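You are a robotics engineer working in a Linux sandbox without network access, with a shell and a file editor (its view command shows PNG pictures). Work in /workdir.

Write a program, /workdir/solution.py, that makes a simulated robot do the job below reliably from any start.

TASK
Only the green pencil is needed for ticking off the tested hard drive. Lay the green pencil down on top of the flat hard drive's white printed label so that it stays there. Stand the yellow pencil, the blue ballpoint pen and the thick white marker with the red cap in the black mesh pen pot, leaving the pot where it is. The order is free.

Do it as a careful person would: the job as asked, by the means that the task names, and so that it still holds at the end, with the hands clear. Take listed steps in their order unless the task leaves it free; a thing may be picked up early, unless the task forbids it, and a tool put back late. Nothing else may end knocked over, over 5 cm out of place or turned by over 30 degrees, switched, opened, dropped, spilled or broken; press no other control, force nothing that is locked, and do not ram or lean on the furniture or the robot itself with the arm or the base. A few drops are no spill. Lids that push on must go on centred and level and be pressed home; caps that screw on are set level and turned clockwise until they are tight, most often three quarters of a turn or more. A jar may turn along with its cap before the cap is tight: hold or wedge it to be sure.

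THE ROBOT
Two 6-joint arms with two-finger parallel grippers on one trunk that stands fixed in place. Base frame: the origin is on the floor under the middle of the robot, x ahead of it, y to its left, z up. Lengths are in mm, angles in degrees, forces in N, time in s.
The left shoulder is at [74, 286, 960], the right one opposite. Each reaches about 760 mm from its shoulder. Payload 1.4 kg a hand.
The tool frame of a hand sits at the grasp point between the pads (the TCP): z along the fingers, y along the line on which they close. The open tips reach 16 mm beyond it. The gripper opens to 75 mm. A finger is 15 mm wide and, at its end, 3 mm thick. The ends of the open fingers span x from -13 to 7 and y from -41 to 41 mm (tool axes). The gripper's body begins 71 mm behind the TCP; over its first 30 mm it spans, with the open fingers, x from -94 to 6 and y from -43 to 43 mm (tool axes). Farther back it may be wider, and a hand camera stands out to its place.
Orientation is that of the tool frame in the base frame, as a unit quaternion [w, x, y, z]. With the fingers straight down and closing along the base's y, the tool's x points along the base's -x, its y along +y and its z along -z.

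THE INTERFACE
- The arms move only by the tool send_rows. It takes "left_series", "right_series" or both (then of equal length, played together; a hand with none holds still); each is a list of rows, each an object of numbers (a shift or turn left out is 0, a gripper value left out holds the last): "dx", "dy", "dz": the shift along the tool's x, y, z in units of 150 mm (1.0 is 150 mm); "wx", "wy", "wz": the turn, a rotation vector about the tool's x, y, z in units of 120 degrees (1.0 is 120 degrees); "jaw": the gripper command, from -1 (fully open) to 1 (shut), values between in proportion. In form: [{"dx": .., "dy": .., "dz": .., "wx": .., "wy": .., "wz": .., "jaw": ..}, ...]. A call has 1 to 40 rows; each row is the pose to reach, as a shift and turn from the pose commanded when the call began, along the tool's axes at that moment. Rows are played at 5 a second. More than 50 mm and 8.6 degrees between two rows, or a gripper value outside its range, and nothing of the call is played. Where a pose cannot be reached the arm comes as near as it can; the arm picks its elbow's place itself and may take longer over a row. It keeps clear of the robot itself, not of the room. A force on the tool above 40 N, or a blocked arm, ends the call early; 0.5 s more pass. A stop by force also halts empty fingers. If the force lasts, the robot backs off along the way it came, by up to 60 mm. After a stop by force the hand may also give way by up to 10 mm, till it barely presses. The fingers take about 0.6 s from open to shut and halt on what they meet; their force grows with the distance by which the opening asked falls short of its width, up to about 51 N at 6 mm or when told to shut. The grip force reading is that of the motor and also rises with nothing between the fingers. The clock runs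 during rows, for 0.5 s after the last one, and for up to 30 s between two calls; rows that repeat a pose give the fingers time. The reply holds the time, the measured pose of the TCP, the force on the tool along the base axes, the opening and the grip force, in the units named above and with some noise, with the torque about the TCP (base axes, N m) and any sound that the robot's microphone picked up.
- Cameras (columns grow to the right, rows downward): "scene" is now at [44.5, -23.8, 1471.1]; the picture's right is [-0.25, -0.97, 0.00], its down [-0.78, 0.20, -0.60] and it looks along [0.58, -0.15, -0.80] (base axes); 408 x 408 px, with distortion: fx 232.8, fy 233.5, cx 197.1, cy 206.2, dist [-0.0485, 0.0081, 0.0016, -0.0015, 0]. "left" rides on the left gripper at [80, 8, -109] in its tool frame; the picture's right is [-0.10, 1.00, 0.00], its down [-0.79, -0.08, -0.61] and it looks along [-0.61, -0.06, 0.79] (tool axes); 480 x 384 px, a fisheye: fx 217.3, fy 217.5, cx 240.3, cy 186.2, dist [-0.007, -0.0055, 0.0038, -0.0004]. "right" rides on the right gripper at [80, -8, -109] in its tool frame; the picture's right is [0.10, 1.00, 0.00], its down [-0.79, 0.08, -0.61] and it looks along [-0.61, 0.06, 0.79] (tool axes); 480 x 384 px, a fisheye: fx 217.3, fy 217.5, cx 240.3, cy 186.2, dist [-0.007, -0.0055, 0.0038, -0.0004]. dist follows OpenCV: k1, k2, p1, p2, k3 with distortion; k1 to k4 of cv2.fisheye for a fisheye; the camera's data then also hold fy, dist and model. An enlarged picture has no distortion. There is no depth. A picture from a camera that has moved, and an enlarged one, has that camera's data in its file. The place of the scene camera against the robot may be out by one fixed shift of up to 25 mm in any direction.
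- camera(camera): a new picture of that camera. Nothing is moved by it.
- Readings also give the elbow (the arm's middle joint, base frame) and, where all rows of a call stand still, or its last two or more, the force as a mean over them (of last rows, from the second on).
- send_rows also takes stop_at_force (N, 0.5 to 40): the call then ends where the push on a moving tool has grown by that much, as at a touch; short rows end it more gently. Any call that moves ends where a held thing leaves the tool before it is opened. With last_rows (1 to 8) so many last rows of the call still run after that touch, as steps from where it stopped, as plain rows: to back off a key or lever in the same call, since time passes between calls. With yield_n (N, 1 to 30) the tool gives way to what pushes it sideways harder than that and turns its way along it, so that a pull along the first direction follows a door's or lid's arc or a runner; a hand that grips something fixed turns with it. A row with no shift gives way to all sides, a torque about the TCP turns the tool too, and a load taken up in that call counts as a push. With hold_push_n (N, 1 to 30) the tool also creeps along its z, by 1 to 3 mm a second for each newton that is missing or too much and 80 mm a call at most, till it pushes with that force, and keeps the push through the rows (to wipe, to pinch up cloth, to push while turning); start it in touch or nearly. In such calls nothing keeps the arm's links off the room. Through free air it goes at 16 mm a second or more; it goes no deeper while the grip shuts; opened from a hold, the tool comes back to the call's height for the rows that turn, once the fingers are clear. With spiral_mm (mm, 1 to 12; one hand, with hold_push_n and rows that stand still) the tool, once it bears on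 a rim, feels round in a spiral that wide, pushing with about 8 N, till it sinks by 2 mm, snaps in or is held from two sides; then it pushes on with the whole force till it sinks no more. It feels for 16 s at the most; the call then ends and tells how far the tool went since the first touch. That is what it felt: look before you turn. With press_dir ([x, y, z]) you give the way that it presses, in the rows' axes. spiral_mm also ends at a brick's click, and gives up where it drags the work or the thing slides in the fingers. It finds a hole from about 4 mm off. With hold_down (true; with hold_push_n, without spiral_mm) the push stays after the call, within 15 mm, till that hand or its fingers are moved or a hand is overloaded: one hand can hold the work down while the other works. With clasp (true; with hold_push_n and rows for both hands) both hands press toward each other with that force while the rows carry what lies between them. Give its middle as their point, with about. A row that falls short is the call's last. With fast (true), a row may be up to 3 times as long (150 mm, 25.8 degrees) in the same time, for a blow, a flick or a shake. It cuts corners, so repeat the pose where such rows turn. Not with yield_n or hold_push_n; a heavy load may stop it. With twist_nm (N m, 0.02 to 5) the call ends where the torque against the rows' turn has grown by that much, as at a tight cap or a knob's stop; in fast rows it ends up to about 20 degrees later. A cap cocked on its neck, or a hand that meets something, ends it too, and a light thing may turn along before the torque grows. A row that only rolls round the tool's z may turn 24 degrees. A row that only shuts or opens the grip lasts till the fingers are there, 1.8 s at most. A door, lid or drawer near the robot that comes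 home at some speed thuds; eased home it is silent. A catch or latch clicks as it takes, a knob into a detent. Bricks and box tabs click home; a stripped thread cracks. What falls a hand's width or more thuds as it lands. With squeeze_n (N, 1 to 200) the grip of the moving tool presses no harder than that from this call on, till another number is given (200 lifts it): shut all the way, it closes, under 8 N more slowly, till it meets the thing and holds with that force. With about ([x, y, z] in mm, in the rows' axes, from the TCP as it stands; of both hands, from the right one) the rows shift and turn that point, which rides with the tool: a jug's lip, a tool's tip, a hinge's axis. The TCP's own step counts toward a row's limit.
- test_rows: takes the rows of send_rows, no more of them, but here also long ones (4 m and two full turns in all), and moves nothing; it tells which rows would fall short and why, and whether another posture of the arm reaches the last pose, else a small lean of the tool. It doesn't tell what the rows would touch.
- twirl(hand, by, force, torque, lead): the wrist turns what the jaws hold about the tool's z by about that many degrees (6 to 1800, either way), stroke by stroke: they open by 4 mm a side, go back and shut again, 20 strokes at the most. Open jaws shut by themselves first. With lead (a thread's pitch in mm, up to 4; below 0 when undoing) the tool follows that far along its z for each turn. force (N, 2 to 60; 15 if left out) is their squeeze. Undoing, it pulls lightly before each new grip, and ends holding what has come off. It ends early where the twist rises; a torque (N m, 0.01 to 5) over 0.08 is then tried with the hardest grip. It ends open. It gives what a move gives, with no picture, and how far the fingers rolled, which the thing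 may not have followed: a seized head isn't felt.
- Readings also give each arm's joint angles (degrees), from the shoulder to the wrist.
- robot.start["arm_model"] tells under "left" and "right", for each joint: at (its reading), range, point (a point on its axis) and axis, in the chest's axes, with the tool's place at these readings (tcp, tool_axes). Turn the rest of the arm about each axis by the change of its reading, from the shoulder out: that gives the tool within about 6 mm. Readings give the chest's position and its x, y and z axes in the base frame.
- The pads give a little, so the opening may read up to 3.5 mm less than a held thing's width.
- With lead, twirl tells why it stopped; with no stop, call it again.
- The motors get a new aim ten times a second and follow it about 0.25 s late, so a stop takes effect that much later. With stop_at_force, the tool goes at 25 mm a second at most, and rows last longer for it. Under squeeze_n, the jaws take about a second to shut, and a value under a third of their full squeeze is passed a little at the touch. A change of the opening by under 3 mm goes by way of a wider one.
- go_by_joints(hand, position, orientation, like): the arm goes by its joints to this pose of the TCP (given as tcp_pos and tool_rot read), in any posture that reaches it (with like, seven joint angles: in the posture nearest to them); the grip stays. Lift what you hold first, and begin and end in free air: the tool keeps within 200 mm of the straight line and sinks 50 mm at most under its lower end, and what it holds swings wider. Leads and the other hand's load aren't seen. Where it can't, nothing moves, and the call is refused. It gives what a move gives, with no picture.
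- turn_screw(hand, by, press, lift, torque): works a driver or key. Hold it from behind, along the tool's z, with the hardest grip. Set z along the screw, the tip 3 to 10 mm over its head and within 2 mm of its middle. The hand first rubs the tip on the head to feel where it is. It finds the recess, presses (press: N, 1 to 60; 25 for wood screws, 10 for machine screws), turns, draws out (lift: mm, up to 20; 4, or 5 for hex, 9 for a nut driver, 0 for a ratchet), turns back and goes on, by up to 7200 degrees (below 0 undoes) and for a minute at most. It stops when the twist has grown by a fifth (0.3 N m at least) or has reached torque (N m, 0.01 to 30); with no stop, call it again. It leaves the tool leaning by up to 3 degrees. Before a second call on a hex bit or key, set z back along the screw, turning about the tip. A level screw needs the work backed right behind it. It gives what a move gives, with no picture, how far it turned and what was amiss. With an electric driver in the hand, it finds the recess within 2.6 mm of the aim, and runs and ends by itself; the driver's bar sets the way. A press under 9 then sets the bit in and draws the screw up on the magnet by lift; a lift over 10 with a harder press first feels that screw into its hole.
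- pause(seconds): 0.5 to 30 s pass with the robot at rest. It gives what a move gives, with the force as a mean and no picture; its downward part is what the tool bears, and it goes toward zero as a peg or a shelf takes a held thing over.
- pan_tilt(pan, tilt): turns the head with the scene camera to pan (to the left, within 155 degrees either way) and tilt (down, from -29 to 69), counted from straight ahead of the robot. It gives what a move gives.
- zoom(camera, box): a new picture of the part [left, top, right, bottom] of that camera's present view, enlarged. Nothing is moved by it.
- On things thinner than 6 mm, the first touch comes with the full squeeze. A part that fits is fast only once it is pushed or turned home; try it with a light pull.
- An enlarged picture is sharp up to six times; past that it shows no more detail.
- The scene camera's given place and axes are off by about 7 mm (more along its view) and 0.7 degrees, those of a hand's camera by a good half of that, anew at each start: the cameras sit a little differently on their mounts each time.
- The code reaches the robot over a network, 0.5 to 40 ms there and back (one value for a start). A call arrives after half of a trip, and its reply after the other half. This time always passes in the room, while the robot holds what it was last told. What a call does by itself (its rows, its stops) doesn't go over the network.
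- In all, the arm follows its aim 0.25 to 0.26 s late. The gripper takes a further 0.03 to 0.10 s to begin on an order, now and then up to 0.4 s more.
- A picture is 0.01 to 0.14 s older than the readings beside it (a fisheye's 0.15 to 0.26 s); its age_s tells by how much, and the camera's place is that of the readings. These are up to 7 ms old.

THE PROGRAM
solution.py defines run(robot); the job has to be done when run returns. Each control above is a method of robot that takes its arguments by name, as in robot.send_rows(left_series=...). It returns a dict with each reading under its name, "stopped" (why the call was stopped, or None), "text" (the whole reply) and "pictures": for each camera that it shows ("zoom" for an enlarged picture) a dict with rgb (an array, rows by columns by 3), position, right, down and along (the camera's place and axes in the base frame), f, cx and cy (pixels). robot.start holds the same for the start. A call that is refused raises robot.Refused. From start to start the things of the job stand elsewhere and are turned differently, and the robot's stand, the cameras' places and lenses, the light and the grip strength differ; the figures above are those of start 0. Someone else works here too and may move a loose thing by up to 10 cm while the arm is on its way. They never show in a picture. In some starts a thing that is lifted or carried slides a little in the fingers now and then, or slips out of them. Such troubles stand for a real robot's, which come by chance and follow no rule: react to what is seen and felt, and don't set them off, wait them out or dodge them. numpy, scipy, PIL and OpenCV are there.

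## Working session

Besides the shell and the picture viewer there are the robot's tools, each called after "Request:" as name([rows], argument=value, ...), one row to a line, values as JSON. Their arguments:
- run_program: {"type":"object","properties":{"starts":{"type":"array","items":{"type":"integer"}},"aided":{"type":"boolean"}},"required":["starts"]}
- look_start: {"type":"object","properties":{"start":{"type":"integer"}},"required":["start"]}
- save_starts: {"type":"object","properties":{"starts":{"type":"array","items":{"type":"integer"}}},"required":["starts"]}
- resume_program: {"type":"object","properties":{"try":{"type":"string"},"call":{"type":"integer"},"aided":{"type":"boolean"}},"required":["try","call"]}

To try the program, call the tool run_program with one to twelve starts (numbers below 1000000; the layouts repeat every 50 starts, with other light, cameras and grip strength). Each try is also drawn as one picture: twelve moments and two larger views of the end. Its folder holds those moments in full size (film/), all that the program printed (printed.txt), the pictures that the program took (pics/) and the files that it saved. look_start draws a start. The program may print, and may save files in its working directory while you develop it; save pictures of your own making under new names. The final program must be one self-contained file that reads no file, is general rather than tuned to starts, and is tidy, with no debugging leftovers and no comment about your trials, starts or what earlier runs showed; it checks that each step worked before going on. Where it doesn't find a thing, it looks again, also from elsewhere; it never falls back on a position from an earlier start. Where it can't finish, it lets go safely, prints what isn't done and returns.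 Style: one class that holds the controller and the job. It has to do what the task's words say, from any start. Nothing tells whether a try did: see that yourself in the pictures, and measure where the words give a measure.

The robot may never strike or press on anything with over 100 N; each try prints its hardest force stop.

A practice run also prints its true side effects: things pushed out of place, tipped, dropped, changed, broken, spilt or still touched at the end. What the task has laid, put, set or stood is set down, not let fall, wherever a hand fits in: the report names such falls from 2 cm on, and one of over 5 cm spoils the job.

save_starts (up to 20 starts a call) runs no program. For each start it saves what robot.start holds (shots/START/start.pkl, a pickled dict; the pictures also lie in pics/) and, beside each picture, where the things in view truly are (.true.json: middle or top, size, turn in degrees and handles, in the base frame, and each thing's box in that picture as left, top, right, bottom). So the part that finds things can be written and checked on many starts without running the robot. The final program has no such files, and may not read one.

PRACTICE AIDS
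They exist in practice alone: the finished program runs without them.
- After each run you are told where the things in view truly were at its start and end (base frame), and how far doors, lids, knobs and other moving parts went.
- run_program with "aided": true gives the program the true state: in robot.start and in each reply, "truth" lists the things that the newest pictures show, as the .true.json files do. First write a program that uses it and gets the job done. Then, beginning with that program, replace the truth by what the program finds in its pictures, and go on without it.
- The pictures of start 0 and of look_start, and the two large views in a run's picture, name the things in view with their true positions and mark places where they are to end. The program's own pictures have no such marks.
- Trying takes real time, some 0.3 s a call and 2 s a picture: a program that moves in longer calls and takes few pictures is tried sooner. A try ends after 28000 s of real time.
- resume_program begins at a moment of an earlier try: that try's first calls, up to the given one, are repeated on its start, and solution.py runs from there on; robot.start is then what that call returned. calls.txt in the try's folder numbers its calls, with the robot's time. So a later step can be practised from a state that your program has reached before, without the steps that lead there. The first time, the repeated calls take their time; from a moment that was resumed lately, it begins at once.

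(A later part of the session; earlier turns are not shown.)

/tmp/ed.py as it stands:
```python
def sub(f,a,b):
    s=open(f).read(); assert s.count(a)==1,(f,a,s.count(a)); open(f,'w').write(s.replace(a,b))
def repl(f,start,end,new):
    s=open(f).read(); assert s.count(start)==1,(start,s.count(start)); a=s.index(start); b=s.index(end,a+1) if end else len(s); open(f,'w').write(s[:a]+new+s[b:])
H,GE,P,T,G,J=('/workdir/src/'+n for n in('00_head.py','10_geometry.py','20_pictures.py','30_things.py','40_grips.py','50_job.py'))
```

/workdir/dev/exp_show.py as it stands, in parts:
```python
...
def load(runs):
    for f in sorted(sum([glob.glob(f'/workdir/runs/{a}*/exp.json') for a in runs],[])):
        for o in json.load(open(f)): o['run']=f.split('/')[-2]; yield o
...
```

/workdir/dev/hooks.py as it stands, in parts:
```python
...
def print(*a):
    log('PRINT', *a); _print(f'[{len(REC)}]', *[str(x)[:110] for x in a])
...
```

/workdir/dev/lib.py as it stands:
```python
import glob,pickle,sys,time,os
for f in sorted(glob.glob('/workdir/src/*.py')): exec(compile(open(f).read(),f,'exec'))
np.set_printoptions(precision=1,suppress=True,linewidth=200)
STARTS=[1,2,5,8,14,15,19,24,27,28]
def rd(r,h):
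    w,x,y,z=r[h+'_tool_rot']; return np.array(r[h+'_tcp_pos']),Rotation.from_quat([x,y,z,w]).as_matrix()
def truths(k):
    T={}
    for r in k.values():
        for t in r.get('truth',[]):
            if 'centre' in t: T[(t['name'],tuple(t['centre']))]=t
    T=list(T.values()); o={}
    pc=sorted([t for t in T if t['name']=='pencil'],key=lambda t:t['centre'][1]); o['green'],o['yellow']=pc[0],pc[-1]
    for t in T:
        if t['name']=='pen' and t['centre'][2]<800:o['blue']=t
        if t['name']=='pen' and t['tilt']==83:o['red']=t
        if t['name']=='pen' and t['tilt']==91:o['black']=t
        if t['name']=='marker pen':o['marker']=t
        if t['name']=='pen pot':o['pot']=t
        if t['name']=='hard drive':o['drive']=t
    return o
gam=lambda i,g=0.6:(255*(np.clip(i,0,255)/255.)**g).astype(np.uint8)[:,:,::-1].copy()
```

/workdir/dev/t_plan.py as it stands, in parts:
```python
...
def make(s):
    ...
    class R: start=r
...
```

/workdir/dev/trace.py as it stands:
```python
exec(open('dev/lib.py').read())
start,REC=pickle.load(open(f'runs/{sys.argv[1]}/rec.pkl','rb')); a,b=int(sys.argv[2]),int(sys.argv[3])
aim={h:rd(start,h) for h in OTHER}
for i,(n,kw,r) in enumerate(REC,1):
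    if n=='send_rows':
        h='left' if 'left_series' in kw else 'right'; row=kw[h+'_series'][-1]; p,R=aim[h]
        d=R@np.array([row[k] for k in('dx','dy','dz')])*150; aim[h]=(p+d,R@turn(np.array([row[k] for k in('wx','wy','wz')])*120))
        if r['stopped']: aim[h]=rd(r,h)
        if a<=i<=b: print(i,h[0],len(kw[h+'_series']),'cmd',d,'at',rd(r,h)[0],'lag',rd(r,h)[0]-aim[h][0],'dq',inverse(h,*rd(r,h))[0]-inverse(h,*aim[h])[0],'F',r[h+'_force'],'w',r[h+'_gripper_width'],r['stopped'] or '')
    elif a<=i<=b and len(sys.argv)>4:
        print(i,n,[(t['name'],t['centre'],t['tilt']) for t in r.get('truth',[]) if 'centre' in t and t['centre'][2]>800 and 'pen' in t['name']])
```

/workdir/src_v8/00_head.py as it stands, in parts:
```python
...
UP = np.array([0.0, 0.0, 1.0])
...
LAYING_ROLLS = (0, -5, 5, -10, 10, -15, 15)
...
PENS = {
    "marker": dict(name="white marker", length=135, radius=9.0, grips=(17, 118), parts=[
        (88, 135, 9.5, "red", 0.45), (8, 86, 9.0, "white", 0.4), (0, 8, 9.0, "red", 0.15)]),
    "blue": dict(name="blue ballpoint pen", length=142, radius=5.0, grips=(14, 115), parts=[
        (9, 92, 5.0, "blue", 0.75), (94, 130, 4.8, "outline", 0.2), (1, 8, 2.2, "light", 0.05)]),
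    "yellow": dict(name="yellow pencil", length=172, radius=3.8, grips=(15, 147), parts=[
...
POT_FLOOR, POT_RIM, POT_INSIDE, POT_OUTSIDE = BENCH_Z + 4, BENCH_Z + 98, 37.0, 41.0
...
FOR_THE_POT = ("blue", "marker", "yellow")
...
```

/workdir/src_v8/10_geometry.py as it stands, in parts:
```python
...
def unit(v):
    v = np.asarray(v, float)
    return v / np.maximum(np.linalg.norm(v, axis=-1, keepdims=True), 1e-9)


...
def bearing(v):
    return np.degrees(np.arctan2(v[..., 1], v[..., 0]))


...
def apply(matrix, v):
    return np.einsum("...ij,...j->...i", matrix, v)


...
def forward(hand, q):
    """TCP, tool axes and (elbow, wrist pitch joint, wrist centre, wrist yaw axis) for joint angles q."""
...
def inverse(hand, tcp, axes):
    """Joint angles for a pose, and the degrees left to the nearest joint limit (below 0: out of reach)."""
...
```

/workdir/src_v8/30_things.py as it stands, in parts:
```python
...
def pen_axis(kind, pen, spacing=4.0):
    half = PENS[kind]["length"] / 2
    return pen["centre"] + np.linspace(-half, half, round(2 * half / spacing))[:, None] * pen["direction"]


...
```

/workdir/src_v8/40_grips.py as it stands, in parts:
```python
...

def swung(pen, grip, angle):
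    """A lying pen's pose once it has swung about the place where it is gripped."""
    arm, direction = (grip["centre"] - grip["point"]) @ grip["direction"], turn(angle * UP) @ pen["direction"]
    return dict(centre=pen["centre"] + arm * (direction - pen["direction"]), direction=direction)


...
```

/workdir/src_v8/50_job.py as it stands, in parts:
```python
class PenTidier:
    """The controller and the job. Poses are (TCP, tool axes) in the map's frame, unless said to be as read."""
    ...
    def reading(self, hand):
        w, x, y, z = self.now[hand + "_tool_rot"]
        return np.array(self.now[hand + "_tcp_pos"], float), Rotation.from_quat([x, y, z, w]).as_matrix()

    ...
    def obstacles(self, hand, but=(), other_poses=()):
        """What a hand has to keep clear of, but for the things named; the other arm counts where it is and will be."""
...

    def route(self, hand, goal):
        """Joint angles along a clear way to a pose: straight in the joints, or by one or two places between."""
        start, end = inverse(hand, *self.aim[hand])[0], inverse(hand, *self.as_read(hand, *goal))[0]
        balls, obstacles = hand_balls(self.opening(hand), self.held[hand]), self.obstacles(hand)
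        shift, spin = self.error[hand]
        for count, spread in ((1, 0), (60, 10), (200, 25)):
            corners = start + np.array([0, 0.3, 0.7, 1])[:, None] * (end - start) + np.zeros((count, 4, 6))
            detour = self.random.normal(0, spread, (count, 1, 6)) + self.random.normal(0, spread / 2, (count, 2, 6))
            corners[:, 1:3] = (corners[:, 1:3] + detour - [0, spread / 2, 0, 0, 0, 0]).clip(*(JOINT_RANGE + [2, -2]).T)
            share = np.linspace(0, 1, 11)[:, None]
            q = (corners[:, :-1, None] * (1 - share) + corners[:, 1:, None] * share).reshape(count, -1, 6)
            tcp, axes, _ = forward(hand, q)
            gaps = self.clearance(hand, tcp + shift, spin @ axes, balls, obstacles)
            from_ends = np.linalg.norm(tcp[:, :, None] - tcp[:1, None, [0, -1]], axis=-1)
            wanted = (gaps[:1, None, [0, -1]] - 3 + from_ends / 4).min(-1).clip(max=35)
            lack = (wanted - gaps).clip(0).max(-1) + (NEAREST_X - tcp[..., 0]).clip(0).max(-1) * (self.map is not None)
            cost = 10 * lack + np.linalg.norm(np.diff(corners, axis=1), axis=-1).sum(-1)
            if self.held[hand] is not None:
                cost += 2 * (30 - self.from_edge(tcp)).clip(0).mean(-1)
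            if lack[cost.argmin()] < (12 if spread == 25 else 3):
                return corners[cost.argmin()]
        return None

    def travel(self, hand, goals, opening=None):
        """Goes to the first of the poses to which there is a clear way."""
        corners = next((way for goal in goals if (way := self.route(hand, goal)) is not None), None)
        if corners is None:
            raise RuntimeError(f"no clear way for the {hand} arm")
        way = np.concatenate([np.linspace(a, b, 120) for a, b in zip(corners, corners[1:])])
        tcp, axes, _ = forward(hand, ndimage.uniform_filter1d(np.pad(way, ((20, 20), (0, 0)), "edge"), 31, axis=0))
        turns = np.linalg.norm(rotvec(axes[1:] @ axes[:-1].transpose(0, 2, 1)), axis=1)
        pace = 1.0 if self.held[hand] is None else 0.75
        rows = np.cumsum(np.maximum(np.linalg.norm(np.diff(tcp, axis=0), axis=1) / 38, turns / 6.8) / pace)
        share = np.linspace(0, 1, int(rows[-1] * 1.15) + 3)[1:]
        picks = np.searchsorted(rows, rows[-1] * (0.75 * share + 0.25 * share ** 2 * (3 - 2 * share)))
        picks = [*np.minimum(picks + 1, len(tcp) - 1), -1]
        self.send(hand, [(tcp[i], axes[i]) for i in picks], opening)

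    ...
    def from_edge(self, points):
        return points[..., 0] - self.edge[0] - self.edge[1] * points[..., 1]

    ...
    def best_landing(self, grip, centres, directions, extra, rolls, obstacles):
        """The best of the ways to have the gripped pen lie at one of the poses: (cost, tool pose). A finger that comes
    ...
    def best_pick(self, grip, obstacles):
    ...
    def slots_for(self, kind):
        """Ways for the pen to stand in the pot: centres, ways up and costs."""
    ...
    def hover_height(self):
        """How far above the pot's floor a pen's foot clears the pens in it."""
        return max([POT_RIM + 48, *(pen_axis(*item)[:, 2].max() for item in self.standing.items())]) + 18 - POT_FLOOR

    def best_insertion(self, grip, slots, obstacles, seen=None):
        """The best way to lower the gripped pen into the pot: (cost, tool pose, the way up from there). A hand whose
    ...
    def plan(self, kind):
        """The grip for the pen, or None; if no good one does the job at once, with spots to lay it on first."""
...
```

```bash
cd /workdir; python - <<'E'
exec(open('/tmp/ed.py').read())
sub(G,'''def swung(pen, grip, angle):''','''def sagging(grip):
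    """Points, in tool axes, that the gripped pen would pass if it sagged between the fingers."""
    arms = pen_axis(grip["kind"], grip, 25) - grip["point"]
    drops = np.linalg.norm(arms, axis=1, keepdims=True) * UP
    return np.concatenate([grip["point"] + np.cos(a) * arms + np.sin(a) * drops for a in np.radians([20, 40])])


def swung(pen, grip, angle):''')
sub(J,'''    def route(self, hand, goal):''','''    def sag_risk(self, grip, tcp, axes):
        """For each way, how much nearer to the pot than at the way's ends the gripped pen would come if it sagged."""
        if grip is None or self.pot is None:
            return np.zeros(len(tcp))
        points = tcp[..., None, :] + apply(axes[..., None, :, :], sagging(grip))
        aside = np.linalg.norm((points - self.pot)[..., :2], axis=-1)
        depth = np.minimum(POT_RIM + 62 - points[..., 2], POT_OUTSIDE + 20 - aside).max(-1).clip(0)
        return depth.max(-1) - depth[:, [0, -1]].max(-1)

    def route(self, hand, goal):''')
sub(J,'''            cost = 10 * lack + np.linalg.norm(np.diff(corners, axis=1), axis=-1).sum(-1)
''','''            risk = self.sag_risk(self.held[hand], tcp + shift, spin @ axes)
            lack += risk.clip(max=3)
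            cost = 10 * lack + 2 * risk + np.linalg.norm(np.diff(corners, axis=1), axis=-1).sum(-1)
''')
E
cat dev/t_plan.py
```

```text
exec(open('dev/lib.py').read())
def make(s):
    r=pickle.load(open(f'shots/{s}/start.pkl','rb'))
    import json
    T=truths({i:dict(truth=(lambda j: j if isinstance(j,list) else j.get('things',j.get('truth')))(json.load(open(f)))) for i,f in enumerate(glob.glob(f'shots/{s}/pics/*.true.json'))})
    class R: start=r
    j=PenTidier(R()); j.now=dict(r)
    for h,sg in(('left',1),('right',-1)):
        x,y,z,w=Rotation.from_matrix(tool_axes(np.array(15*sg),np.array(100))).as_quat(); j.now[h+'_tcp_pos']=[470,450*sg,1170]; j.now[h+'_tool_rot']=[w,x,y,z]; j.aim[h]=j.reading(h)
    j.scene=dict(position=np.array([45,0,1470.])); j.map=1
    j.pot=np.array(T['pot']['centre'])*[1,1,0]+760*UP
    j.lying={k:dict(centre=np.array(T[k]['centre']),direction=level(np.array(T[k]['yaw']))) for k in('marker','blue','yellow','green')}
    for k in('red','black'):
        c=np.array(T[k]['centre']); j.standing[k]=dict(centre=c,direction=-unit(UP+0.12*unit((c-j.pot)*[1,1,0])))
    j.label=dict(centre=np.array(T['drive']['centre'])*[1,1,0]+DRIVE_TOP*UP,heading=T['drive']['yaw'])
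    e=min(p['centre'][0] for p in j.lying.values()); j.edge=(340+50*((e-360)//50 if e<460 else 2),0.)
    return j
if __name__=='__main__':
  for s in map(int,sys.argv[1:]):
    j=make(s); o=[]; t0=time.time()
    for kind in('blue','marker','yellow','green'):
        txt=kind[0]+':'
        for it in range(3):
            try: j.tries[kind]+=1; g=j.plan(kind); spots=g['spots']
            except RuntimeError as e: txt+=' FAIL'; break
            h=g['hand']; ob=j.obstacles(h,[kind]); pc,pp=j.best_pick(g,ob); al=np.degrees(np.arcsin(g['direction'][2]*g['end']))
            txt+=f" {h[0]}{g['end']:+d} a{al:.0f} p{pc:.1f}"
            if spots is not None:
                c,pose=j.best_landing(g,*spots,LAYING_ROLLS,ob); j.lying[kind]=dict(centre=pose[0]+pose[1]@g['centre'],direction=pose[1]@g['direction']); txt+=' >>'; continue
            if kind=='green': txt+=f" l{j.best_landing(g,*j.label_spots(h),LAYING_ROLLS,j.obstacles(h,[kind,'drive']))[0]:.1f}"; break
            c,(p,R),rise=j.best_insertion(g,j.slots_for(kind),ob); up=-g['end']*R@g['direction']; gap=j.clearance(h,p,R,hand_balls(2*PENS[kind]['radius']+6),ob)
            txt+=f" i{c:.1f} gap{gap:.0f} az{bearing(R[:,2]):.0f}"
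            sg=distance_to([(cKDTree(pen_axis(k,q,1)),PENS[k]['radius']) for k,q in j.standing.items()],pen_axis(kind,dict(centre=p+R@g['centre'],direction=up))[2:]).min()-PENS[kind]['radius']; txt+=f" s{sg:.0f} l{np.degrees(np.arccos(up[2])):.0f}@{bearing(up):.0f}"
            cen=p+R@g['centre']; foot=cen-up*PENS[kind]['length']/2; out=unit(up*[1,1,0]); top=j.pot+98*UP+out*(37-PENS[kind]['radius']); u=unit(top-foot) if kind!='marker' else UP
            j.standing[kind]=dict(centre=foot+u*PENS[kind]['length']/2,direction=u); del j.lying[kind]; break
        o.append(txt)
    print(s,' | '.join(o),round(time.time()-t0),flush=True)
```

```bash
cd /workdir; cat > dev/t_route.py <<'E'
_argv=__import__('sys').argv; __name__='x'
exec(open('dev/t_plan.py').read())
def setpose(j,h,p,R):
    x,y,z,w=Rotation.from_matrix(R).as_quat(); j.now[h+'_tcp_pos']=list(p); j.now[h+'_tool_rot']=[w,x,y,z]; j.aim[h]=j.reading(h)
for s in map(int,_argv[1:]):
    j=make(s); o=[]
    for kind in FOR_THE_POT:
        for it in range(3):
            j.tries[kind]+=1; g=j.plan(kind); spots=g['spots']; h=g['hand']; ob=j.obstacles(h,[kind]); pc,pp=j.best_pick(g,ob)
            if spots is not None:
                c,pose=j.best_landing(g,*spots,LAYING_ROLLS,ob); j.lying[kind]=dict(centre=pose[0]+pose[1]@g['centre'],direction=pose[1]@g['direction']); continue
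            c,(p,R),way=j.best_insertion(g,j.slots_for(kind),ob); up=-g['end']*R@g['direction']
            home=j.reading(h); setpose(j,h,pp[0]+75*UP,pp[1]); j.held[h]=g; del j.lying[kind]; j.now[h+'_gripper_width']=8
            goal=(p+(j.hover_height()+25)*way,R); res=[]
            for on in (0,1):
                j.sag_risk=(lambda g,t,a: np.zeros(len(t))) if not on else PenTidier.sag_risk.__get__(j)
                t0=time.time(); C=j.route(h,goal)
                if C is None: res.append('NONE'); continue
                q=np.concatenate([np.linspace(a,b,20) for a,b in zip(C,C[1:])]); t,a,_=forward(h,q)
                res.append(f"r{PenTidier.sag_risk(j,g,t[None],a[None])[0]:.0f} x{np.linalg.norm(np.diff(C,axis=0),axis=1).sum()/np.linalg.norm(C[-1]-C[0]):.2f} zmax{t[:,2].max():.0f} e{j.from_edge(t).min():.0f}")
            o.append(kind[0]+': '+' -> '.join(res) if res[0]!=res[1] else kind[0]+': same '+res[0][:3])
            j.held[h]=None; setpose(j,h,*home); j.now[h+'_gripper_width']=75
            cen=p+R@g['centre']; foot=cen-up*PENS[kind]['length']/2; out=unit(up*[1,1,0]); top=j.pot+98*UP+out*(37-PENS[kind]['radius']); u=unit(top-foot) if kind!='marker' else UP
            j.standing[kind]=dict(centre=foot+u*PENS[kind]['length']/2,direction=u); break
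    print(s,' | '.join(o),flush=True)
E
nproc; (for a in "0 1 2 3 4 5 6 7" "8 9 10 11 12 13 14" "15 16 17 18 19 20 21 22" "23 24 25 26 27 28 29"; do OMP_NUM_THREADS=1 python dev/t_route.py $a & done; wait) 2>&1 | sort -n
```

```text
2
0 b: r23 x1.08 zmax1120 e69 -> r0 x1.09 zmax1191 e69 | m: r0 x1.04 zmax1074 e125 -> r0 x1.06 zmax1091 e116 | y: r57 x1.12 zmax1094 e59 -> r0 x1.11 zmax1096 e59
1 b: r27 x1.05 zmax1103 e108 -> r0 x1.06 zmax1070 e108 | m: r0 x1.05 zmax1116 e98 -> r0 x1.05 zmax1143 e98 | y: r0 x1.09 zmax1099 e51 -> r0 x1.06 zmax1111 e51
2 b: r1 x1.11 zmax1092 e51 -> r0 x1.12 zmax1188 e51 | m: r39 x1.00 zmax1065 e52 -> r0 x1.04 zmax1092 e52 | y: r0 x1.08 zmax1113 e56 -> r0 x1.12 zmax1224 e56
3 b: r0 x1.06 zmax1139 e145 -> r0 x1.09 zmax1087 e145 | m: r0 x1.03 zmax1085 e140 -> r0 x1.04 zmax1122 e140 | y: r0 x1.10 zmax1104 e46 -> r0 x1.06 zmax1109 e46
4 b: r0 x1.07 zmax1074 e129 -> r0 x1.06 zmax1148 e129 | m: r0 x1.03 zmax1083 e117 -> r0 x1.05 zmax1119 e117 | y: r0 x1.13 zmax1107 e44 -> r0 x1.13 zmax1137 e48
5 b: same r0  | m: r18 x1.03 zmax1121 e132 -> r0 x1.02 zmax1130 e132 | y: r0 x1.12 zmax1244 e72 -> r0 x1.04 zmax1104 e72
6 b: r0 x1.04 zmax1076 e63 -> r0 x1.05 zmax1067 e63 | m: r21 x1.04 zmax1065 e123 -> r0 x1.05 zmax1065 e123 | y: r0 x1.11 zmax1277 e95 -> r0 x1.14 zmax1192 e95
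7 b: r0 x1.10 zmax1075 e96 -> r0 x1.08 zmax1181 e99 | m: r0 x1.05 zmax1068 e159 -> r0 x1.05 zmax1089 e115 | y: r40 x1.10 zmax1213 e67 -> r0 x1.07 zmax1124 e67
8 b: r0 x1.06 zmax1096 e24 -> r0 x1.06 zmax1146 e24 | m: r0 x1.03 zmax1103 e140 -> r0 x1.06 zmax1241 e140 | y: r0 x1.20 zmax1104 e78 -> r0 x1.14 zmax1104 e74
9 b: same r0  | m: r37 x1.00 zmax1065 e131 -> r0 x1.05 zmax1065 e131 | y: r0 x1.04 zmax1106 e25 -> r0 x1.05 zmax1106 e25
10 b: r0 x1.05 zmax1091 e63 -> r0 x1.04 zmax1071 e63 | m: r0 x1.03 zmax1090 e136 -> r0 x1.05 zmax1133 e136 | y: r16 x1.07 zmax1228 e97 -> r0 x1.07 zmax1108 e97
11 b: r0 x1.06 zmax1148 e118 -> r0 x1.08 zmax1075 e118 | m: r37 x1.00 zmax1065 e50 -> r0 x1.07 zmax1065 e49 | y: r0 x1.05 zmax1104 e72 -> r0 x1.06 zmax1233 e72
12 b: r0 x1.06 zmax1118 e41 -> r0 x1.04 zmax1068 e44 | m: r0 x1.02 zmax1093 e53 -> r0 x1.02 zmax1134 e53 | y: r24 x1.10 zmax1197 e72 -> r0 x1.08 zmax1125 e58
13 b: r0 x1.07 zmax1107 e99 -> r0 x1.14 zmax1141 e94 | m: r16 x1.04 zmax1082 e68 -> r0 x1.05 zmax1128 e68 | y: r9 x1.09 zmax1101 e90 -> r0 x1.08 zmax1131 e90
14 b: r0 x1.10 zmax1060 e83 -> r0 x1.13 zmax1060 e83 | m: r0 x1.03 zmax1094 e98 -> r0 x1.03 zmax1140 e98 | y: r0 x1.06 zmax1113 e33 -> r0 x1.08 zmax1135 e33
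15 b: r0 x1.04 zmax1069 e108 -> r0 x1.04 zmax1158 e108 | m: r0 x1.04 zmax1096 e114 -> r0 x1.07 zmax1065 e114 | y: r2 x1.12 zmax1200 e35 -> r0 x1.08 zmax1109 e34
16 b: same r0  | m: r36 x1.06 zmax1135 e144 -> r0 x1.03 zmax1112 e146 | y: r0 x1.16 zmax1128 e34 -> r0 x1.10 zmax1104 e26
17 b: same r0  | m: r39 x1.00 zmax1065 e44 -> r0 x1.03 zmax1065 e44 | y: r0 x1.07 zmax1122 e12 -> r0 x1.22 zmax1104 e-14
18 b: r0 x1.06 zmax1113 e130 -> r0 x1.07 zmax1276 e130 | m: r0 x1.04 zmax1092 e144 -> r0 x1.04 zmax1142 e144 | y: r0 x1.08 zmax1097 e39 -> r0 x1.05 zmax1111 e39
19 b: r0 x1.08 zmax1079 e208 -> r0 x1.06 zmax1069 e208 | m: r35 x1.00 zmax1063 e112 -> r0 x1.06 zmax1063 e112 | y: r0 x1.09 zmax1104 e35 -> r0 x1.12 zmax1104 e35
20 b: r0 x1.04 zmax1090 e70 -> r0 x1.04 zmax1070 e70 | m: r48 x1.00 zmax1065 e112 -> r0 x1.05 zmax1097 e112 | y: r0 x1.06 zmax1159 e38 -> r0 x1.11 zmax1174 e38
21 b: r0 x1.06 zmax1092 e132 -> r0 x1.12 zmax1071 e132 | m: r41 x1.00 zmax1065 e119 -> r0 x1.05 zmax1090 e119 | y: r23 x1.05 zmax1104 e37 -> r0 x1.06 zmax1226 e37
22 b: same r0  | m: r0 x1.04 zmax1130 e50 -> r0 x1.03 zmax1128 e50 | y: r11 x1.06 zmax1241 e102 -> r0 x1.03 zmax1120 e102
23 b: r0 x1.08 zmax1094 e147 -> r0 x1.08 zmax1070 e147 | m: r0 x1.03 zmax1096 e158 -> r0 x1.03 zmax1142 e158 | y: r0 x1.06 zmax1104 e26 -> r0 x1.08 zmax1130 e26
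24 b: same r0  | m: r23 x1.04 zmax1117 e66 -> r0 x1.06 zmax1122 e66 | y: r3 x1.09 zmax1144 e87 -> r0 x1.18 zmax1104 e87
25 b: r0 x1.04 zmax1076 e163 -> r0 x1.04 zmax1196 e163 | m: r0 x1.03 zmax1086 e91 -> r0 x1.06 zmax1093 e88 | y: r0 x1.07 zmax1205 e33 -> r0 x1.05 zmax1124 e33
26 b: r0 x1.05 zmax1093 e70 -> r1 x1.05 zmax1185 e70 | m: r0 x1.02 zmax1091 e117 -> r0 x1.03 zmax1128 e117 | y: r0 x1.06 zmax1091 e11 -> r0 x1.07 zmax1091 e27
27 b: r0 x1.04 zmax1134 e140 -> r0 x1.05 zmax1154 e140 | m: r0 x1.09 zmax1133 e81 -> r0 x1.11 zmax1069 e29 | y: r0 x1.06 zmax1121 e31 -> r0 x1.03 zmax1116 e31
28 b: r0 x1.06 zmax1111 e32 -> r0 x1.11 zmax1142 e32 | m: r0 x1.10 zmax1145 e127 -> r0 x1.11 zmax1100 e123 | y: r0 x1.06 zmax1185 e69 -> r0 x1.03 zmax1143 e69
29 b: r0 x1.06 zmax1082 e129 -> r0 x1.12 zmax1076 e129 | m: r0 x1.02 zmax1082 e177 -> r0 x1.03 zmax1116 e177 | y: r8 x1.12 zmax1104 e45 -> r0 x1.09 zmax1121 e45
```

```bash
cd /workdir; python - <<'E'
exec(open('/tmp/ed.py').read())
repl(J,'    def sag_risk(self','    def route(self','''    def carrying_risk(self, grip, tcp, axes):
        """For each way, how much nearer than at its ends the gripped pen comes to the pot, should it sag, and to the
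        bench's edge, should it slip out."""
        if grip is None or self.pot is None:
            return np.zeros(len(tcp))
        points = tcp[..., None, :] + apply(axes[..., None, :, :], sagging(grip))
        aside = np.linalg.norm((points - self.pot)[..., :2], axis=-1)
        at_pot = np.minimum(POT_RIM + 62 - points[..., 2], POT_OUTSIDE + 20 - aside).max(-1).clip(0)
        at_edge = (50 - self.from_edge(tcp + axes @ grip["centre"])).clip(0) / 2
        return sum(depth.max(-1) - depth[:, [0, -1]].max(-1) for depth in (at_pot, at_edge))

''')
s=open(J).read()
print(s[s.index('    def carrying_risk'):s.index('    def travel')])
E
```

```text
    def carrying_risk(self, grip, tcp, axes):
        """For each way, how much nearer than at its ends the gripped pen comes to the pot, should it sag, and to the
        bench's edge, should it slip out."""
        if grip is None or self.pot is None:
            return np.zeros(len(tcp))
        points = tcp[..., None, :] + apply(axes[..., None, :, :], sagging(grip))
        aside = np.linalg.norm((points - self.pot)[..., :2], axis=-1)
        at_pot = np.minimum(POT_RIM + 62 - points[..., 2], POT_OUTSIDE + 20 - aside).max(-1).clip(0)
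        at_edge = (50 - self.from_edge(tcp + axes @ grip["centre"])).clip(0) / 2
        return sum(depth.max(-1) - depth[:, [0, -1]].max(-1) for depth in (at_pot, at_edge))

    def route(self, hand, goal):
        """Joint angles along a clear way to a pose: straight in the joints, or by one or two places between."""
        start, end = inverse(hand, *self.aim[hand])[0], inverse(hand, *self.as_read(hand, *goal))[0]
        balls, obstacles = hand_balls(self.opening(hand), self.held[hand]), self.obstacles(hand)
        shift, spin = self.error[hand]
        for count, spread in ((1, 0), (60, 10), (200, 25)):
            corners = start + np.array([0, 0.3, 0.7, 1])[:, None] * (end - start) + np.zeros((count, 4, 6))
            detour = self.random.normal(0, spread, (count, 1, 6)) + self.random.normal(0, spread / 2, (count, 2, 6))
            corners[:, 1:3] = (corners[:, 1:3] + detour - [0, spread / 2, 0, 0, 0, 0]).clip(*(JOINT_RANGE + [2, -2]).T)
            share = np.linspace(0, 1, 11)[:, None]
            q = (corners[:, :-1, None] * (1 - share) + corners[:, 1:, None] * share).reshape(count, -1, 6)
            tcp, axes, _ = forward(hand, q)
            gaps = self.clearance(hand, tcp + shift, spin @ axes, balls, obstacles)
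            from_ends = np.linalg.norm(tcp[:, :, None] - tcp[:1, None, [0, -1]], axis=-1)
            wanted = (gaps[:1, None, [0, -1]] - 3 + from_ends / 4).min(-1).clip(max=35)
            lack = (wanted - gaps).clip(0).max(-1) + (NEAREST_X - tcp[..., 0]).clip(0).max(-1) * (self.map is not None)
            risk = self.sag_risk(self.held[hand], tcp + shift, spin @ axes)
            lack += risk.clip(max=3)
            cost = 10 * lack + 2 * risk + np.linalg.norm(np.diff(corners, axis=1), axis=-1).sum(-1)
            if self.held[hand] is not None:
                cost += 2 * (30 - self.from_edge(tcp)).clip(0).mean(-1)
            if lack[cost.argmin()] < (12 if spread == 25 else 3):
                return corners[cost.argmin()]
        return None
```

```bash
cd /workdir; python - <<'E'
exec(open('/tmp/ed.py').read())
sub(J,'''            risk = self.sag_risk(self.held[hand], tcp + shift, spin @ axes)
            lack += risk.clip(max=3)
            cost = 10 * lack + 2 * risk + np.linalg.norm(np.diff(corners, axis=1), axis=-1).sum(-1)
            if self.held[hand] is not None:
                cost += 2 * (30 - self.from_edge(tcp)).clip(0).mean(-1)
''','''            risk = self.carrying_risk(self.held[hand], tcp + shift, spin @ axes)
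            lack += risk.clip(max=3)
            cost = 10 * lack + 2 * risk + np.linalg.norm(np.diff(corners, axis=1), axis=-1).sum(-1)
''')
s=open('dev/t_route.py').read().replace('sag_risk','carrying_risk').replace("e{j.from_edge(t).min():.0f}","e{j.from_edge(t+a@g['centre'])[0]:.0f}/{j.from_edge(t+a@g['centre']).min():.0f}")
open('dev/t_route.py','w').write(s)
E
(for a in "0 1 2 3 4 5 6 7 8 9 10 11 12 13 14" "15 16 17 18 19 20 21 22 23 24 25 26 27 28 29"; do OMP_NUM_THREADS=1 python dev/t_route.py $a & done; wait) 2>&1 | sort -n
```

```text
0 b: r23 x1.08 zmax1120 e60/60 -> r0 x1.09 zmax1191 e60/60 | m: r0 x1.04 zmax1074 e150/150 -> r0 x1.06 zmax1091 e150/110 | y: r70 x1.12 zmax1094 e43/17 -> r6 x1.21 zmax1111 e43/43
1 b: r27 x1.05 zmax1103 e150/150 -> r0 x1.06 zmax1070 e150/150 | m: r0 x1.05 zmax1116 e90/90 -> r0 x1.05 zmax1143 e90/90 | y: r8 x1.09 zmax1099 e39/22 -> r0 x1.06 zmax1111 e39/39
2 b: r1 x1.11 zmax1092 e60/60 -> r0 x1.12 zmax1188 e60/60 | m: r39 x1.00 zmax1065 e60/60 -> r0 x1.04 zmax1092 e60/60 | y: r5 x1.08 zmax1113 e58/40 -> r0 x1.12 zmax1224 e58/58
3 b: r0 x1.06 zmax1139 e143/143 -> r0 x1.09 zmax1087 e143/143 | m: r0 x1.03 zmax1085 e109/109 -> r0 x1.04 zmax1122 e109/109 | y: r12 x1.10 zmax1104 e41/16 -> r0 x1.06 zmax1109 e41/41
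4 b: r0 x1.07 zmax1074 e145/145 -> r0 x1.06 zmax1148 e145/145 | m: r0 x1.03 zmax1083 e88/88 -> r0 x1.05 zmax1119 e88/88 | y: r13 x1.13 zmax1107 e60/24 -> r0 x1.13 zmax1137 e60/60
5 b: same r0  | m: r18 x1.03 zmax1121 e159/159 -> r0 x1.02 zmax1130 e159/159 | y: r0 x1.12 zmax1244 e60/60 -> r0 x1.06 zmax1145 e60/60
6 b: r0 x1.04 zmax1076 e90/90 -> r0 x1.05 zmax1067 e90/90 | m: r21 x1.04 zmax1065 e100/100 -> r0 x1.05 zmax1065 e100/100 | y: r0 x1.11 zmax1277 e55/55 -> r0 x1.14 zmax1192 e55/55
7 b: r0 x1.10 zmax1075 e150/106 -> r0 x1.08 zmax1181 e150/150 | m: r0 x1.05 zmax1068 e152/137 -> r0 x1.05 zmax1089 e152/94 | y: r40 x1.10 zmax1213 e120/111 -> r0 x1.07 zmax1124 e120/120
8 b: r0 x1.06 zmax1096 e54/54 -> r0 x1.06 zmax1146 e54/54 | m: r0 x1.03 zmax1103 e183/147 -> r0 x1.06 zmax1241 e183/147 | y: r0 x1.20 zmax1104 e90/79 -> r0 x1.14 zmax1104 e90/59
9 b: same r0  | m: r37 x1.00 zmax1065 e88/88 -> r0 x1.05 zmax1065 e88/88 | y: r0 x1.04 zmax1106 e49/49 -> r0 x1.05 zmax1106 e49/49
10 b: r0 x1.05 zmax1091 e90/90 -> r0 x1.04 zmax1071 e90/90 | m: r0 x1.03 zmax1090 e89/89 -> r0 x1.05 zmax1133 e89/89 | y: r16 x1.07 zmax1228 e150/150 -> r0 x1.07 zmax1108 e150/150
11 b: r0 x1.06 zmax1148 e90/90 -> r0 x1.08 zmax1075 e90/90 | m: r37 x1.00 zmax1065 e48/48 -> r0 x1.09 zmax1080 e48/48 | y: r0 x1.05 zmax1104 e60/60 -> r0 x1.06 zmax1233 e60/60
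12 b: r28 x1.06 zmax1118 e60/-6 -> r0 x1.07 zmax1150 e60/50 | m: r0 x1.02 zmax1093 e66/66 -> r0 x1.02 zmax1134 e66/66 | y: r24 x1.10 zmax1197 e60/60 -> r2 x1.06 zmax1111 e60/60
13 b: r0 x1.07 zmax1107 e90/90 -> r0 x1.14 zmax1141 e90/63 | m: r16 x1.04 zmax1082 e60/60 -> r0 x1.05 zmax1128 e60/60 | y: r9 x1.09 zmax1101 e61/61 -> r0 x1.08 zmax1131 e61/61
14 b: r0 x1.10 zmax1060 e90/90 -> r0 x1.13 zmax1060 e90/90 | m: r0 x1.03 zmax1094 e90/90 -> r0 x1.03 zmax1140 e90/90 | y: r0 x1.06 zmax1113 e38/38 -> r0 x1.09 zmax1222 e38/38
15 b: r0 x1.04 zmax1069 e150/138 -> r0 x1.04 zmax1158 e150/150 | m: r0 x1.04 zmax1096 e90/90 -> r0 x1.07 zmax1065 e90/90 | y: r2 x1.12 zmax1200 e60/60 -> r0 x1.09 zmax1114 e60/60
16 b: same r0  | m: r36 x1.06 zmax1135 e132/132 -> r0 x1.03 zmax1112 e132/132 | y: r0 x1.16 zmax1128 e70/70 -> r0 x1.19 zmax1161 e70/56
17 b: r0 x1.06 zmax1070 e62/53 -> r2 x1.15 zmax1070 e62/62 | m: r39 x1.00 zmax1065 e57/57 -> r0 x1.04 zmax1067 e57/57 | y: r54 x1.17 zmax1104 e29/-79 -> r62 x1.37 zmax1166 e29/-95
18 b: r0 x1.06 zmax1113 e120/110 -> r0 x1.07 zmax1276 e120/120 | m: r0 x1.04 zmax1092 e120/120 -> r0 x1.04 zmax1142 e120/120 | y: r6 x1.08 zmax1097 e33/21 -> r0 x1.05 zmax1111 e33/33
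19 b: r0 x1.08 zmax1079 e207/207 -> r0 x1.06 zmax1069 e207/207 | m: r35 x1.00 zmax1063 e123/123 -> r0 x1.06 zmax1063 e123/123 | y: r0 x1.09 zmax1104 e25/25 -> r0 x1.12 zmax1104 e25/25
20 b: r0 x1.04 zmax1090 e60/60 -> r0 x1.04 zmax1070 e60/60 | m: r48 x1.00 zmax1065 e120/120 -> r0 x1.05 zmax1097 e120/120 | y: r0 x1.06 zmax1159 e32/32 -> r0 x1.11 zmax1094 e32/32
21 b: r0 x1.06 zmax1092 e122/122 -> r0 x1.12 zmax1071 e122/97 | m: r41 x1.00 zmax1065 e119/119 -> r0 x1.05 zmax1090 e119/119 | y: r23 x1.05 zmax1104 e36/36 -> r0 x1.06 zmax1226 e36/36
22 b: same r0  | m: r0 x1.04 zmax1130 e25/25 -> r0 x1.03 zmax1128 e25/25 | y: r11 x1.06 zmax1241 e90/90 -> r0 x1.03 zmax1120 e90/79
23 b: r0 x1.08 zmax1094 e120/120 -> r0 x1.08 zmax1070 e120/120 | m: r0 x1.03 zmax1096 e150/150 -> r0 x1.03 zmax1142 e150/150 | y: r2 x1.06 zmax1104 e57/45 -> r0 x1.08 zmax1130 e57/57
24 b: same r0  | m: r23 x1.04 zmax1117 e90/90 -> r0 x1.06 zmax1122 e90/90 | y: r3 x1.09 zmax1144 e21/21 -> r0 x1.18 zmax1104 e21/21
25 b: r0 x1.04 zmax1076 e120/120 -> r0 x1.04 zmax1196 e120/120 | m: r0 x1.03 zmax1086 e43/43 -> r0 x1.06 zmax1093 e43/42 | y: r29 x1.06 zmax1093 e22/-37 -> r0 x1.05 zmax1124 e22/22
26 b: r0 x1.05 zmax1093 e60/60 -> r1 x1.05 zmax1185 e60/60 | m: r0 x1.02 zmax1091 e150/119 -> r0 x1.03 zmax1128 e150/119 | y: r39 x1.06 zmax1091 e44/-33 -> r0 x1.06 zmax1091 e44/44
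27 b: r0 x1.04 zmax1134 e150/150 -> r0 x1.05 zmax1154 e150/150 | m: r0 x1.09 zmax1133 e112/112 -> r0 x1.11 zmax1168 e112/112 | y: r0 x1.06 zmax1121 e65/65 -> r0 x1.03 zmax1116 e65/65
28 b: r11 x1.05 zmax1088 e60/27 -> r0 x1.11 zmax1142 e60/52 | m: r0 x1.10 zmax1145 e150/150 -> r0 x1.11 zmax1100 e150/137 | y: r0 x1.06 zmax1185 e60/60 -> r0 x1.03 zmax1143 e60/60
29 b: r0 x1.06 zmax1082 e120/120 -> r0 x1.12 zmax1076 e120/120 | m: r0 x1.02 zmax1082 e201/182 -> r0 x1.03 zmax1116 e201/182 | y: r8 x1.12 zmax1104 e72/52 -> r0 x1.09 zmax1121 e72/72
```

```bash
cd /workdir; python - <<'E'
exec(open('/tmp/ed.py').read())
sub(J,'((1, 0), (60, 10), (200, 25))','((1, 0), (150, 10), (200, 25))')
E
python dev/trace.py 043_start372 402 447 | grep ' l '; python - <<'E'
exec(open('dev/lib.py').read())
start,REC=pickle.load(open('runs/043_start372/rec.pkl','rb'))
for i in (404,412,413,421,422,430,431,439,440):
    r=REC[i-1][2]
    if 'left_tcp_pos' in r: p,R=rd(r,'left'); print(i,p,inverse('left',p,R),bearing(R[:,2]).round(),np.degrees(np.arccos(-R[2,2])).round())
E
```

```text
403 l 22 cmd [ 126.2 -432.9  -64.5] at [ 594.8   20.9 1103.4] lag [ 0.4  2.3 -2.8] dq [ 0.2 -0.5  0.4  1.7  0.5  0.1] F [-6.0, 2.0, 0.1] w 6.8 
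404 l 3 cmd [  2.2  -3.8 -18.4] at [ 597.5   17.4 1091.5] lag [0.9 2.7 3.8] dq [ 0.2 -0.7 -0.2  1.7  0.4  0.1] F [0.6, -0.1, 1.9] w 6.8 
412 l 13 cmd [-7.7  8.2 26.8] at [ 625.6    1.6 1096.8] lag [ 36.8 -21.3 -17.7] dq [  3.4   3.4  10.6 -27.4 -14.1  -9.1] F [-2.7, 1.2, -2.8] w 6.8 
413 l 7 cmd [-37.9  21.5 -14.5] at [ 625.5    1.5 1096.9] lag [ 74.5 -43.   -3.2] dq [  8.    3.2  17.2 -46.  -30.4 -12. ] F [-2.7, 0.7, -3.3] w 6.8 
421 l 7 cmd [ 37.6 -20.4  22.6] at [ 649.9  -10.7 1144.5] lag [ 61.4 -34.7  21.8] dq [  5.6  11.4   5.1 -51.3 -23.4 -25.4] F [-7.7, 2.0, -0.4] w 6.8 
422 l 14 cmd [-68.3  39.6 -55. ] at [ 606.4    5.3 1053.4] lag [ 86.2 -58.3 -14.3] dq [  8.1   0.4  17.9 -42.5 -31.1  -3.2] F [5.1, -2.6, -0.8] w 6.8 
430 l 11 cmd [ 68.3 -41.3  52.9] at [ 649.9  -13.2 1144.8] lag [ 61.3 -35.5  24.2] dq [  5.5  11.6   4.  -50.  -23.  -24.9] F [-5.4, 0.7, -1.5] w 6.8 
431 l 13 cmd [-66.   39.1 -57.3] at [ 608.     0.1 1050.3] lag [ 85.4 -61.3 -13. ] dq [  7.7   1.4  15.7 -41.1 -30.7  -3.1] F [5.9, -2.1, 1.0] w 6.8 
439 l 11 cmd [ 69.8 -38.3  54.5] at [ 654.4  -15.4 1140.7] lag [ 62.  -38.5  22.9] dq [  5.1  12.7   1.9 -48.6 -22.9 -24.9] F [-7.4, 1.2, -1.1] w 6.8 
440 l 13 cmd [-65.7  41.1 -56.1] at [ 612.8    1.  1047.4] lag [ 86.1 -63.3 -14.3] dq [  7.4   2.5  14.1 -40.3 -30.5  -4.1] F [5.0, 0.0, -0.5] w 6.8 
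404 [ 597.5   17.4 1091.5] (array([-13.7,  39.6,  80.2, -44.4, -58.5, -12.4]), np.float64(29.47257574184048)) -73.0 98.0
412 [ 625.6    1.6 1096.8] (array([-19.7,  39.7,  56.6,   9.1, -33.6,   2.7]), np.float64(26.569828205780937)) -54.0 77.0
413 [ 625.5    1.5 1096.9] (array([-19.7,  39.8,  56.2,   9.5, -33.7,   2.9]), np.float64(26.249299985008655)) -54.0 77.0
421 [ 649.9  -10.7 1144.5] (array([-17.2,  47. ,  51.3, -15.5, -43.5, -14.1]), np.float64(21.301868095744936)) -61.0 95.0
422 [ 606.4    5.3 1053.4] (array([-23.8,  39.3,  55.2,  24.6, -19.7,  10.1]), np.float64(25.187819092121117)) -46.0 63.0
430 [ 649.9  -13.2 1144.8] (array([-17.5,  47.2,  50.8, -14.8, -42.7, -15. ]), np.float64(20.806411725384365)) -60.0 95.0
431 [ 608.     0.1 1050.3] (array([-24.2,  40.6,  53.6,  25.1, -19.4,   9. ]), np.float64(23.576084106931724)) -46.0 63.0
439 [ 654.4  -15.4 1140.7] (array([-17.5,  49.5,  47.2, -12.9, -43.2, -15.5]), np.float64(17.155333721804418)) -61.0 95.0
440 [ 612.8    1.  1047.4] (array([-23.8,  41.9,  52.3,  25.1, -19.8,   7.8]), np.float64(22.254952135041982)) -46.0 63.0
```

```bash
cd /workdir; python - <<'E'
exec(open('dev/lib.py').read())
start,REC=pickle.load(open('runs/043_start372/rec.pkl','rb'))
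for i in (412,413,421,422):
    n,kw,r=REC[i-1]; print(i,r['stopped'],[k for k in r if k not in ('pictures','text')][:3]); print('\n'.join(l for l in r['text'].split('\n') if not l.startswith(('chest','head','right_w','right_g','right_f','left_w','left_g','left_f'))));print()
E
grep -c . /dev/null; python - <<'E'
import pickle,glob,collections,re
C=collections.Counter(); ex={}
for f in sorted(glob.glob('/workdir/runs/04[023]*/rec.pkl')):
    start,REC=pickle.load(open(f,'rb'))
    for i,(n,kw,r) in enumerate(REC,1):
        if n in('send_rows','go_by_joints'):
            for l in r['text'].split('\n'):
                k=re.sub(r'[-\d.]+','#',l)[:110]
                if not re.match(r'(t:|left_|right_|chest|head)',l): C[k]+=1; ex.setdefault(k,[]).append((f.split('/')[-2],i))
for k,v in C.most_common(): print(v,k,ex[k][:14] if v<60 else '')
E
```

```text
412 None ['stopped', 't', 'left_tcp_pos']
t: 667.9
left_tcp_pos: [625.6, 1.6, 1096.8]
left_tool_rot: [0.54, 0.32, 0.713, -0.313]
left_joint angles: [19.7, 39.7, 0.0, 56.6, 9.2, 56.4, -2.8]
left_elbow: [238.2, 236.0, 1163.2]
left hand out of reach, approached as far as the arm can: row 8 (row 8: the arm would meet the other arm; short by 5.0 mm and 4.0 degrees)
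right_tcp_pos: [306.2, 56.9, 1018.8]
right_tool_rot: [0.47, 0.043, 0.881, -0.044]
right_joint angles: [70.4, 23.6, 0.0, 76.4, 63.6, 144.6, 67.5]
right_elbow: [101.9, -181.9, 1202.1]
left joints allow a turn about the tool's z of: [0.0, -120.0]

413 None ['stopped', 't', 'left_tcp_pos']
t: 668.6
left_tcp_pos: [625.5, 1.5, 1096.9]
left_tool_rot: [0.539, 0.321, 0.713, -0.313]
left_joint angles: [19.7, 39.7, 0.0, 56.6, 9.2, 56.4, -2.8]
left_elbow: [238.2, 236.0, 1163.2]
left hand out of reach, approached as far as the arm can: row 1 (row 1: the arm would meet the other arm; short by 7.0 mm and 3.0 degrees)
right_tcp_pos: [306.2, 56.9, 1018.8]
right_tool_rot: [0.47, 0.043, 0.881, -0.044]
right_joint angles: [70.4, 23.6, 0.0, 76.4, 63.6, 144.6, 67.5]
right_elbow: [101.9, -181.9, 1202.1]
left joints allow a turn about the tool's z of: [0.0, -120.0]

421 None ['stopped', 't', 'left_tcp_pos']
t: 683.0
left_tcp_pos: [649.9, -10.7, 1144.5]
left_tool_rot: [0.604, 0.294, 0.607, -0.424]
left_joint angles: [17.2, 47.0, 0.0, 51.3, -15.5, 46.6, 14.1]
left_elbow: [264.1, 236.9, 1139.9]
right_tcp_pos: [557.0, -271.2, 1027.7]
right_tool_rot: [0.374, -0.559, 0.713, 0.201]
right_joint angles: [-7.5, 40.1, 0.0, 46.3, 75.3, 42.4, -75.6]
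right_elbow: [247.8, -325.1, 1161.8]
left joints allow a turn about the tool's z of: [130.0, -100.0]

422 None ['stopped', 't', 'left_tcp_pos']
t: 686.3
left_tcp_pos: [606.4, 5.3, 1053.4]
left_tool_rot: [0.478, 0.331, 0.787, -0.206]
left_joint angles: [23.9, 39.3, 0.0, 55.2, 24.6, 70.4, -10.1]
left_elbow: [231.0, 223.9, 1163.9]
right_tcp_pos: [557.1, -271.3, 1027.7]
right_tool_rot: [0.374, -0.559, 0.713, 0.201]
right_joint angles: [-7.6, 40.1, 0.0, 46.2, 75.3, 42.4, -75.6]
right_elbow: [247.8, -325.1, 1161.8]
left joints allow a turn about the tool's z of: [100.0, -130.0]

0
5013 left joints allow a turn about the tool's z of: [#, #] 
3895 right joints allow a turn about the tool's z of: [#, #] 
7 stopped in row # (left hand): the held thing left the tool; the commanded pose is now the measured one [('040_start250', 43), ('040_start250', 151), ('040_start257', 88), ('040_start257', 200), ('040_start257', 242), ('043_start357', 160), ('043_start372', 85)]
6 left hand out of reach, approached as far as the arm can: row # (row #: the arm would meet the other arm; shor [('042_start313', 236), ('042_start313', 237), ('042_start313', 273), ('042_start313', 291), ('043_start372', 412), ('043_start372', 413)]
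3 heard: thud [('040_start250', 43), ('042_start334', 355), ('043_start372', 85)]
3 stopped in row # (right hand): the held thing left the tool; the commanded pose is now the measured one [('040_start253', 43), ('042_start334', 355), ('043_start357', 45)]
3 right hand out of reach, approached as far as the arm can: row # (row #: the arm would meet the other arm; sho [('042_start313', 239), ('042_start313', 260), ('042_start313', 287)]
1 left hand out of reach, approached as far as the arm can: row # (row #: the arm can't take that pose from this [('042_start313', 290)]
```

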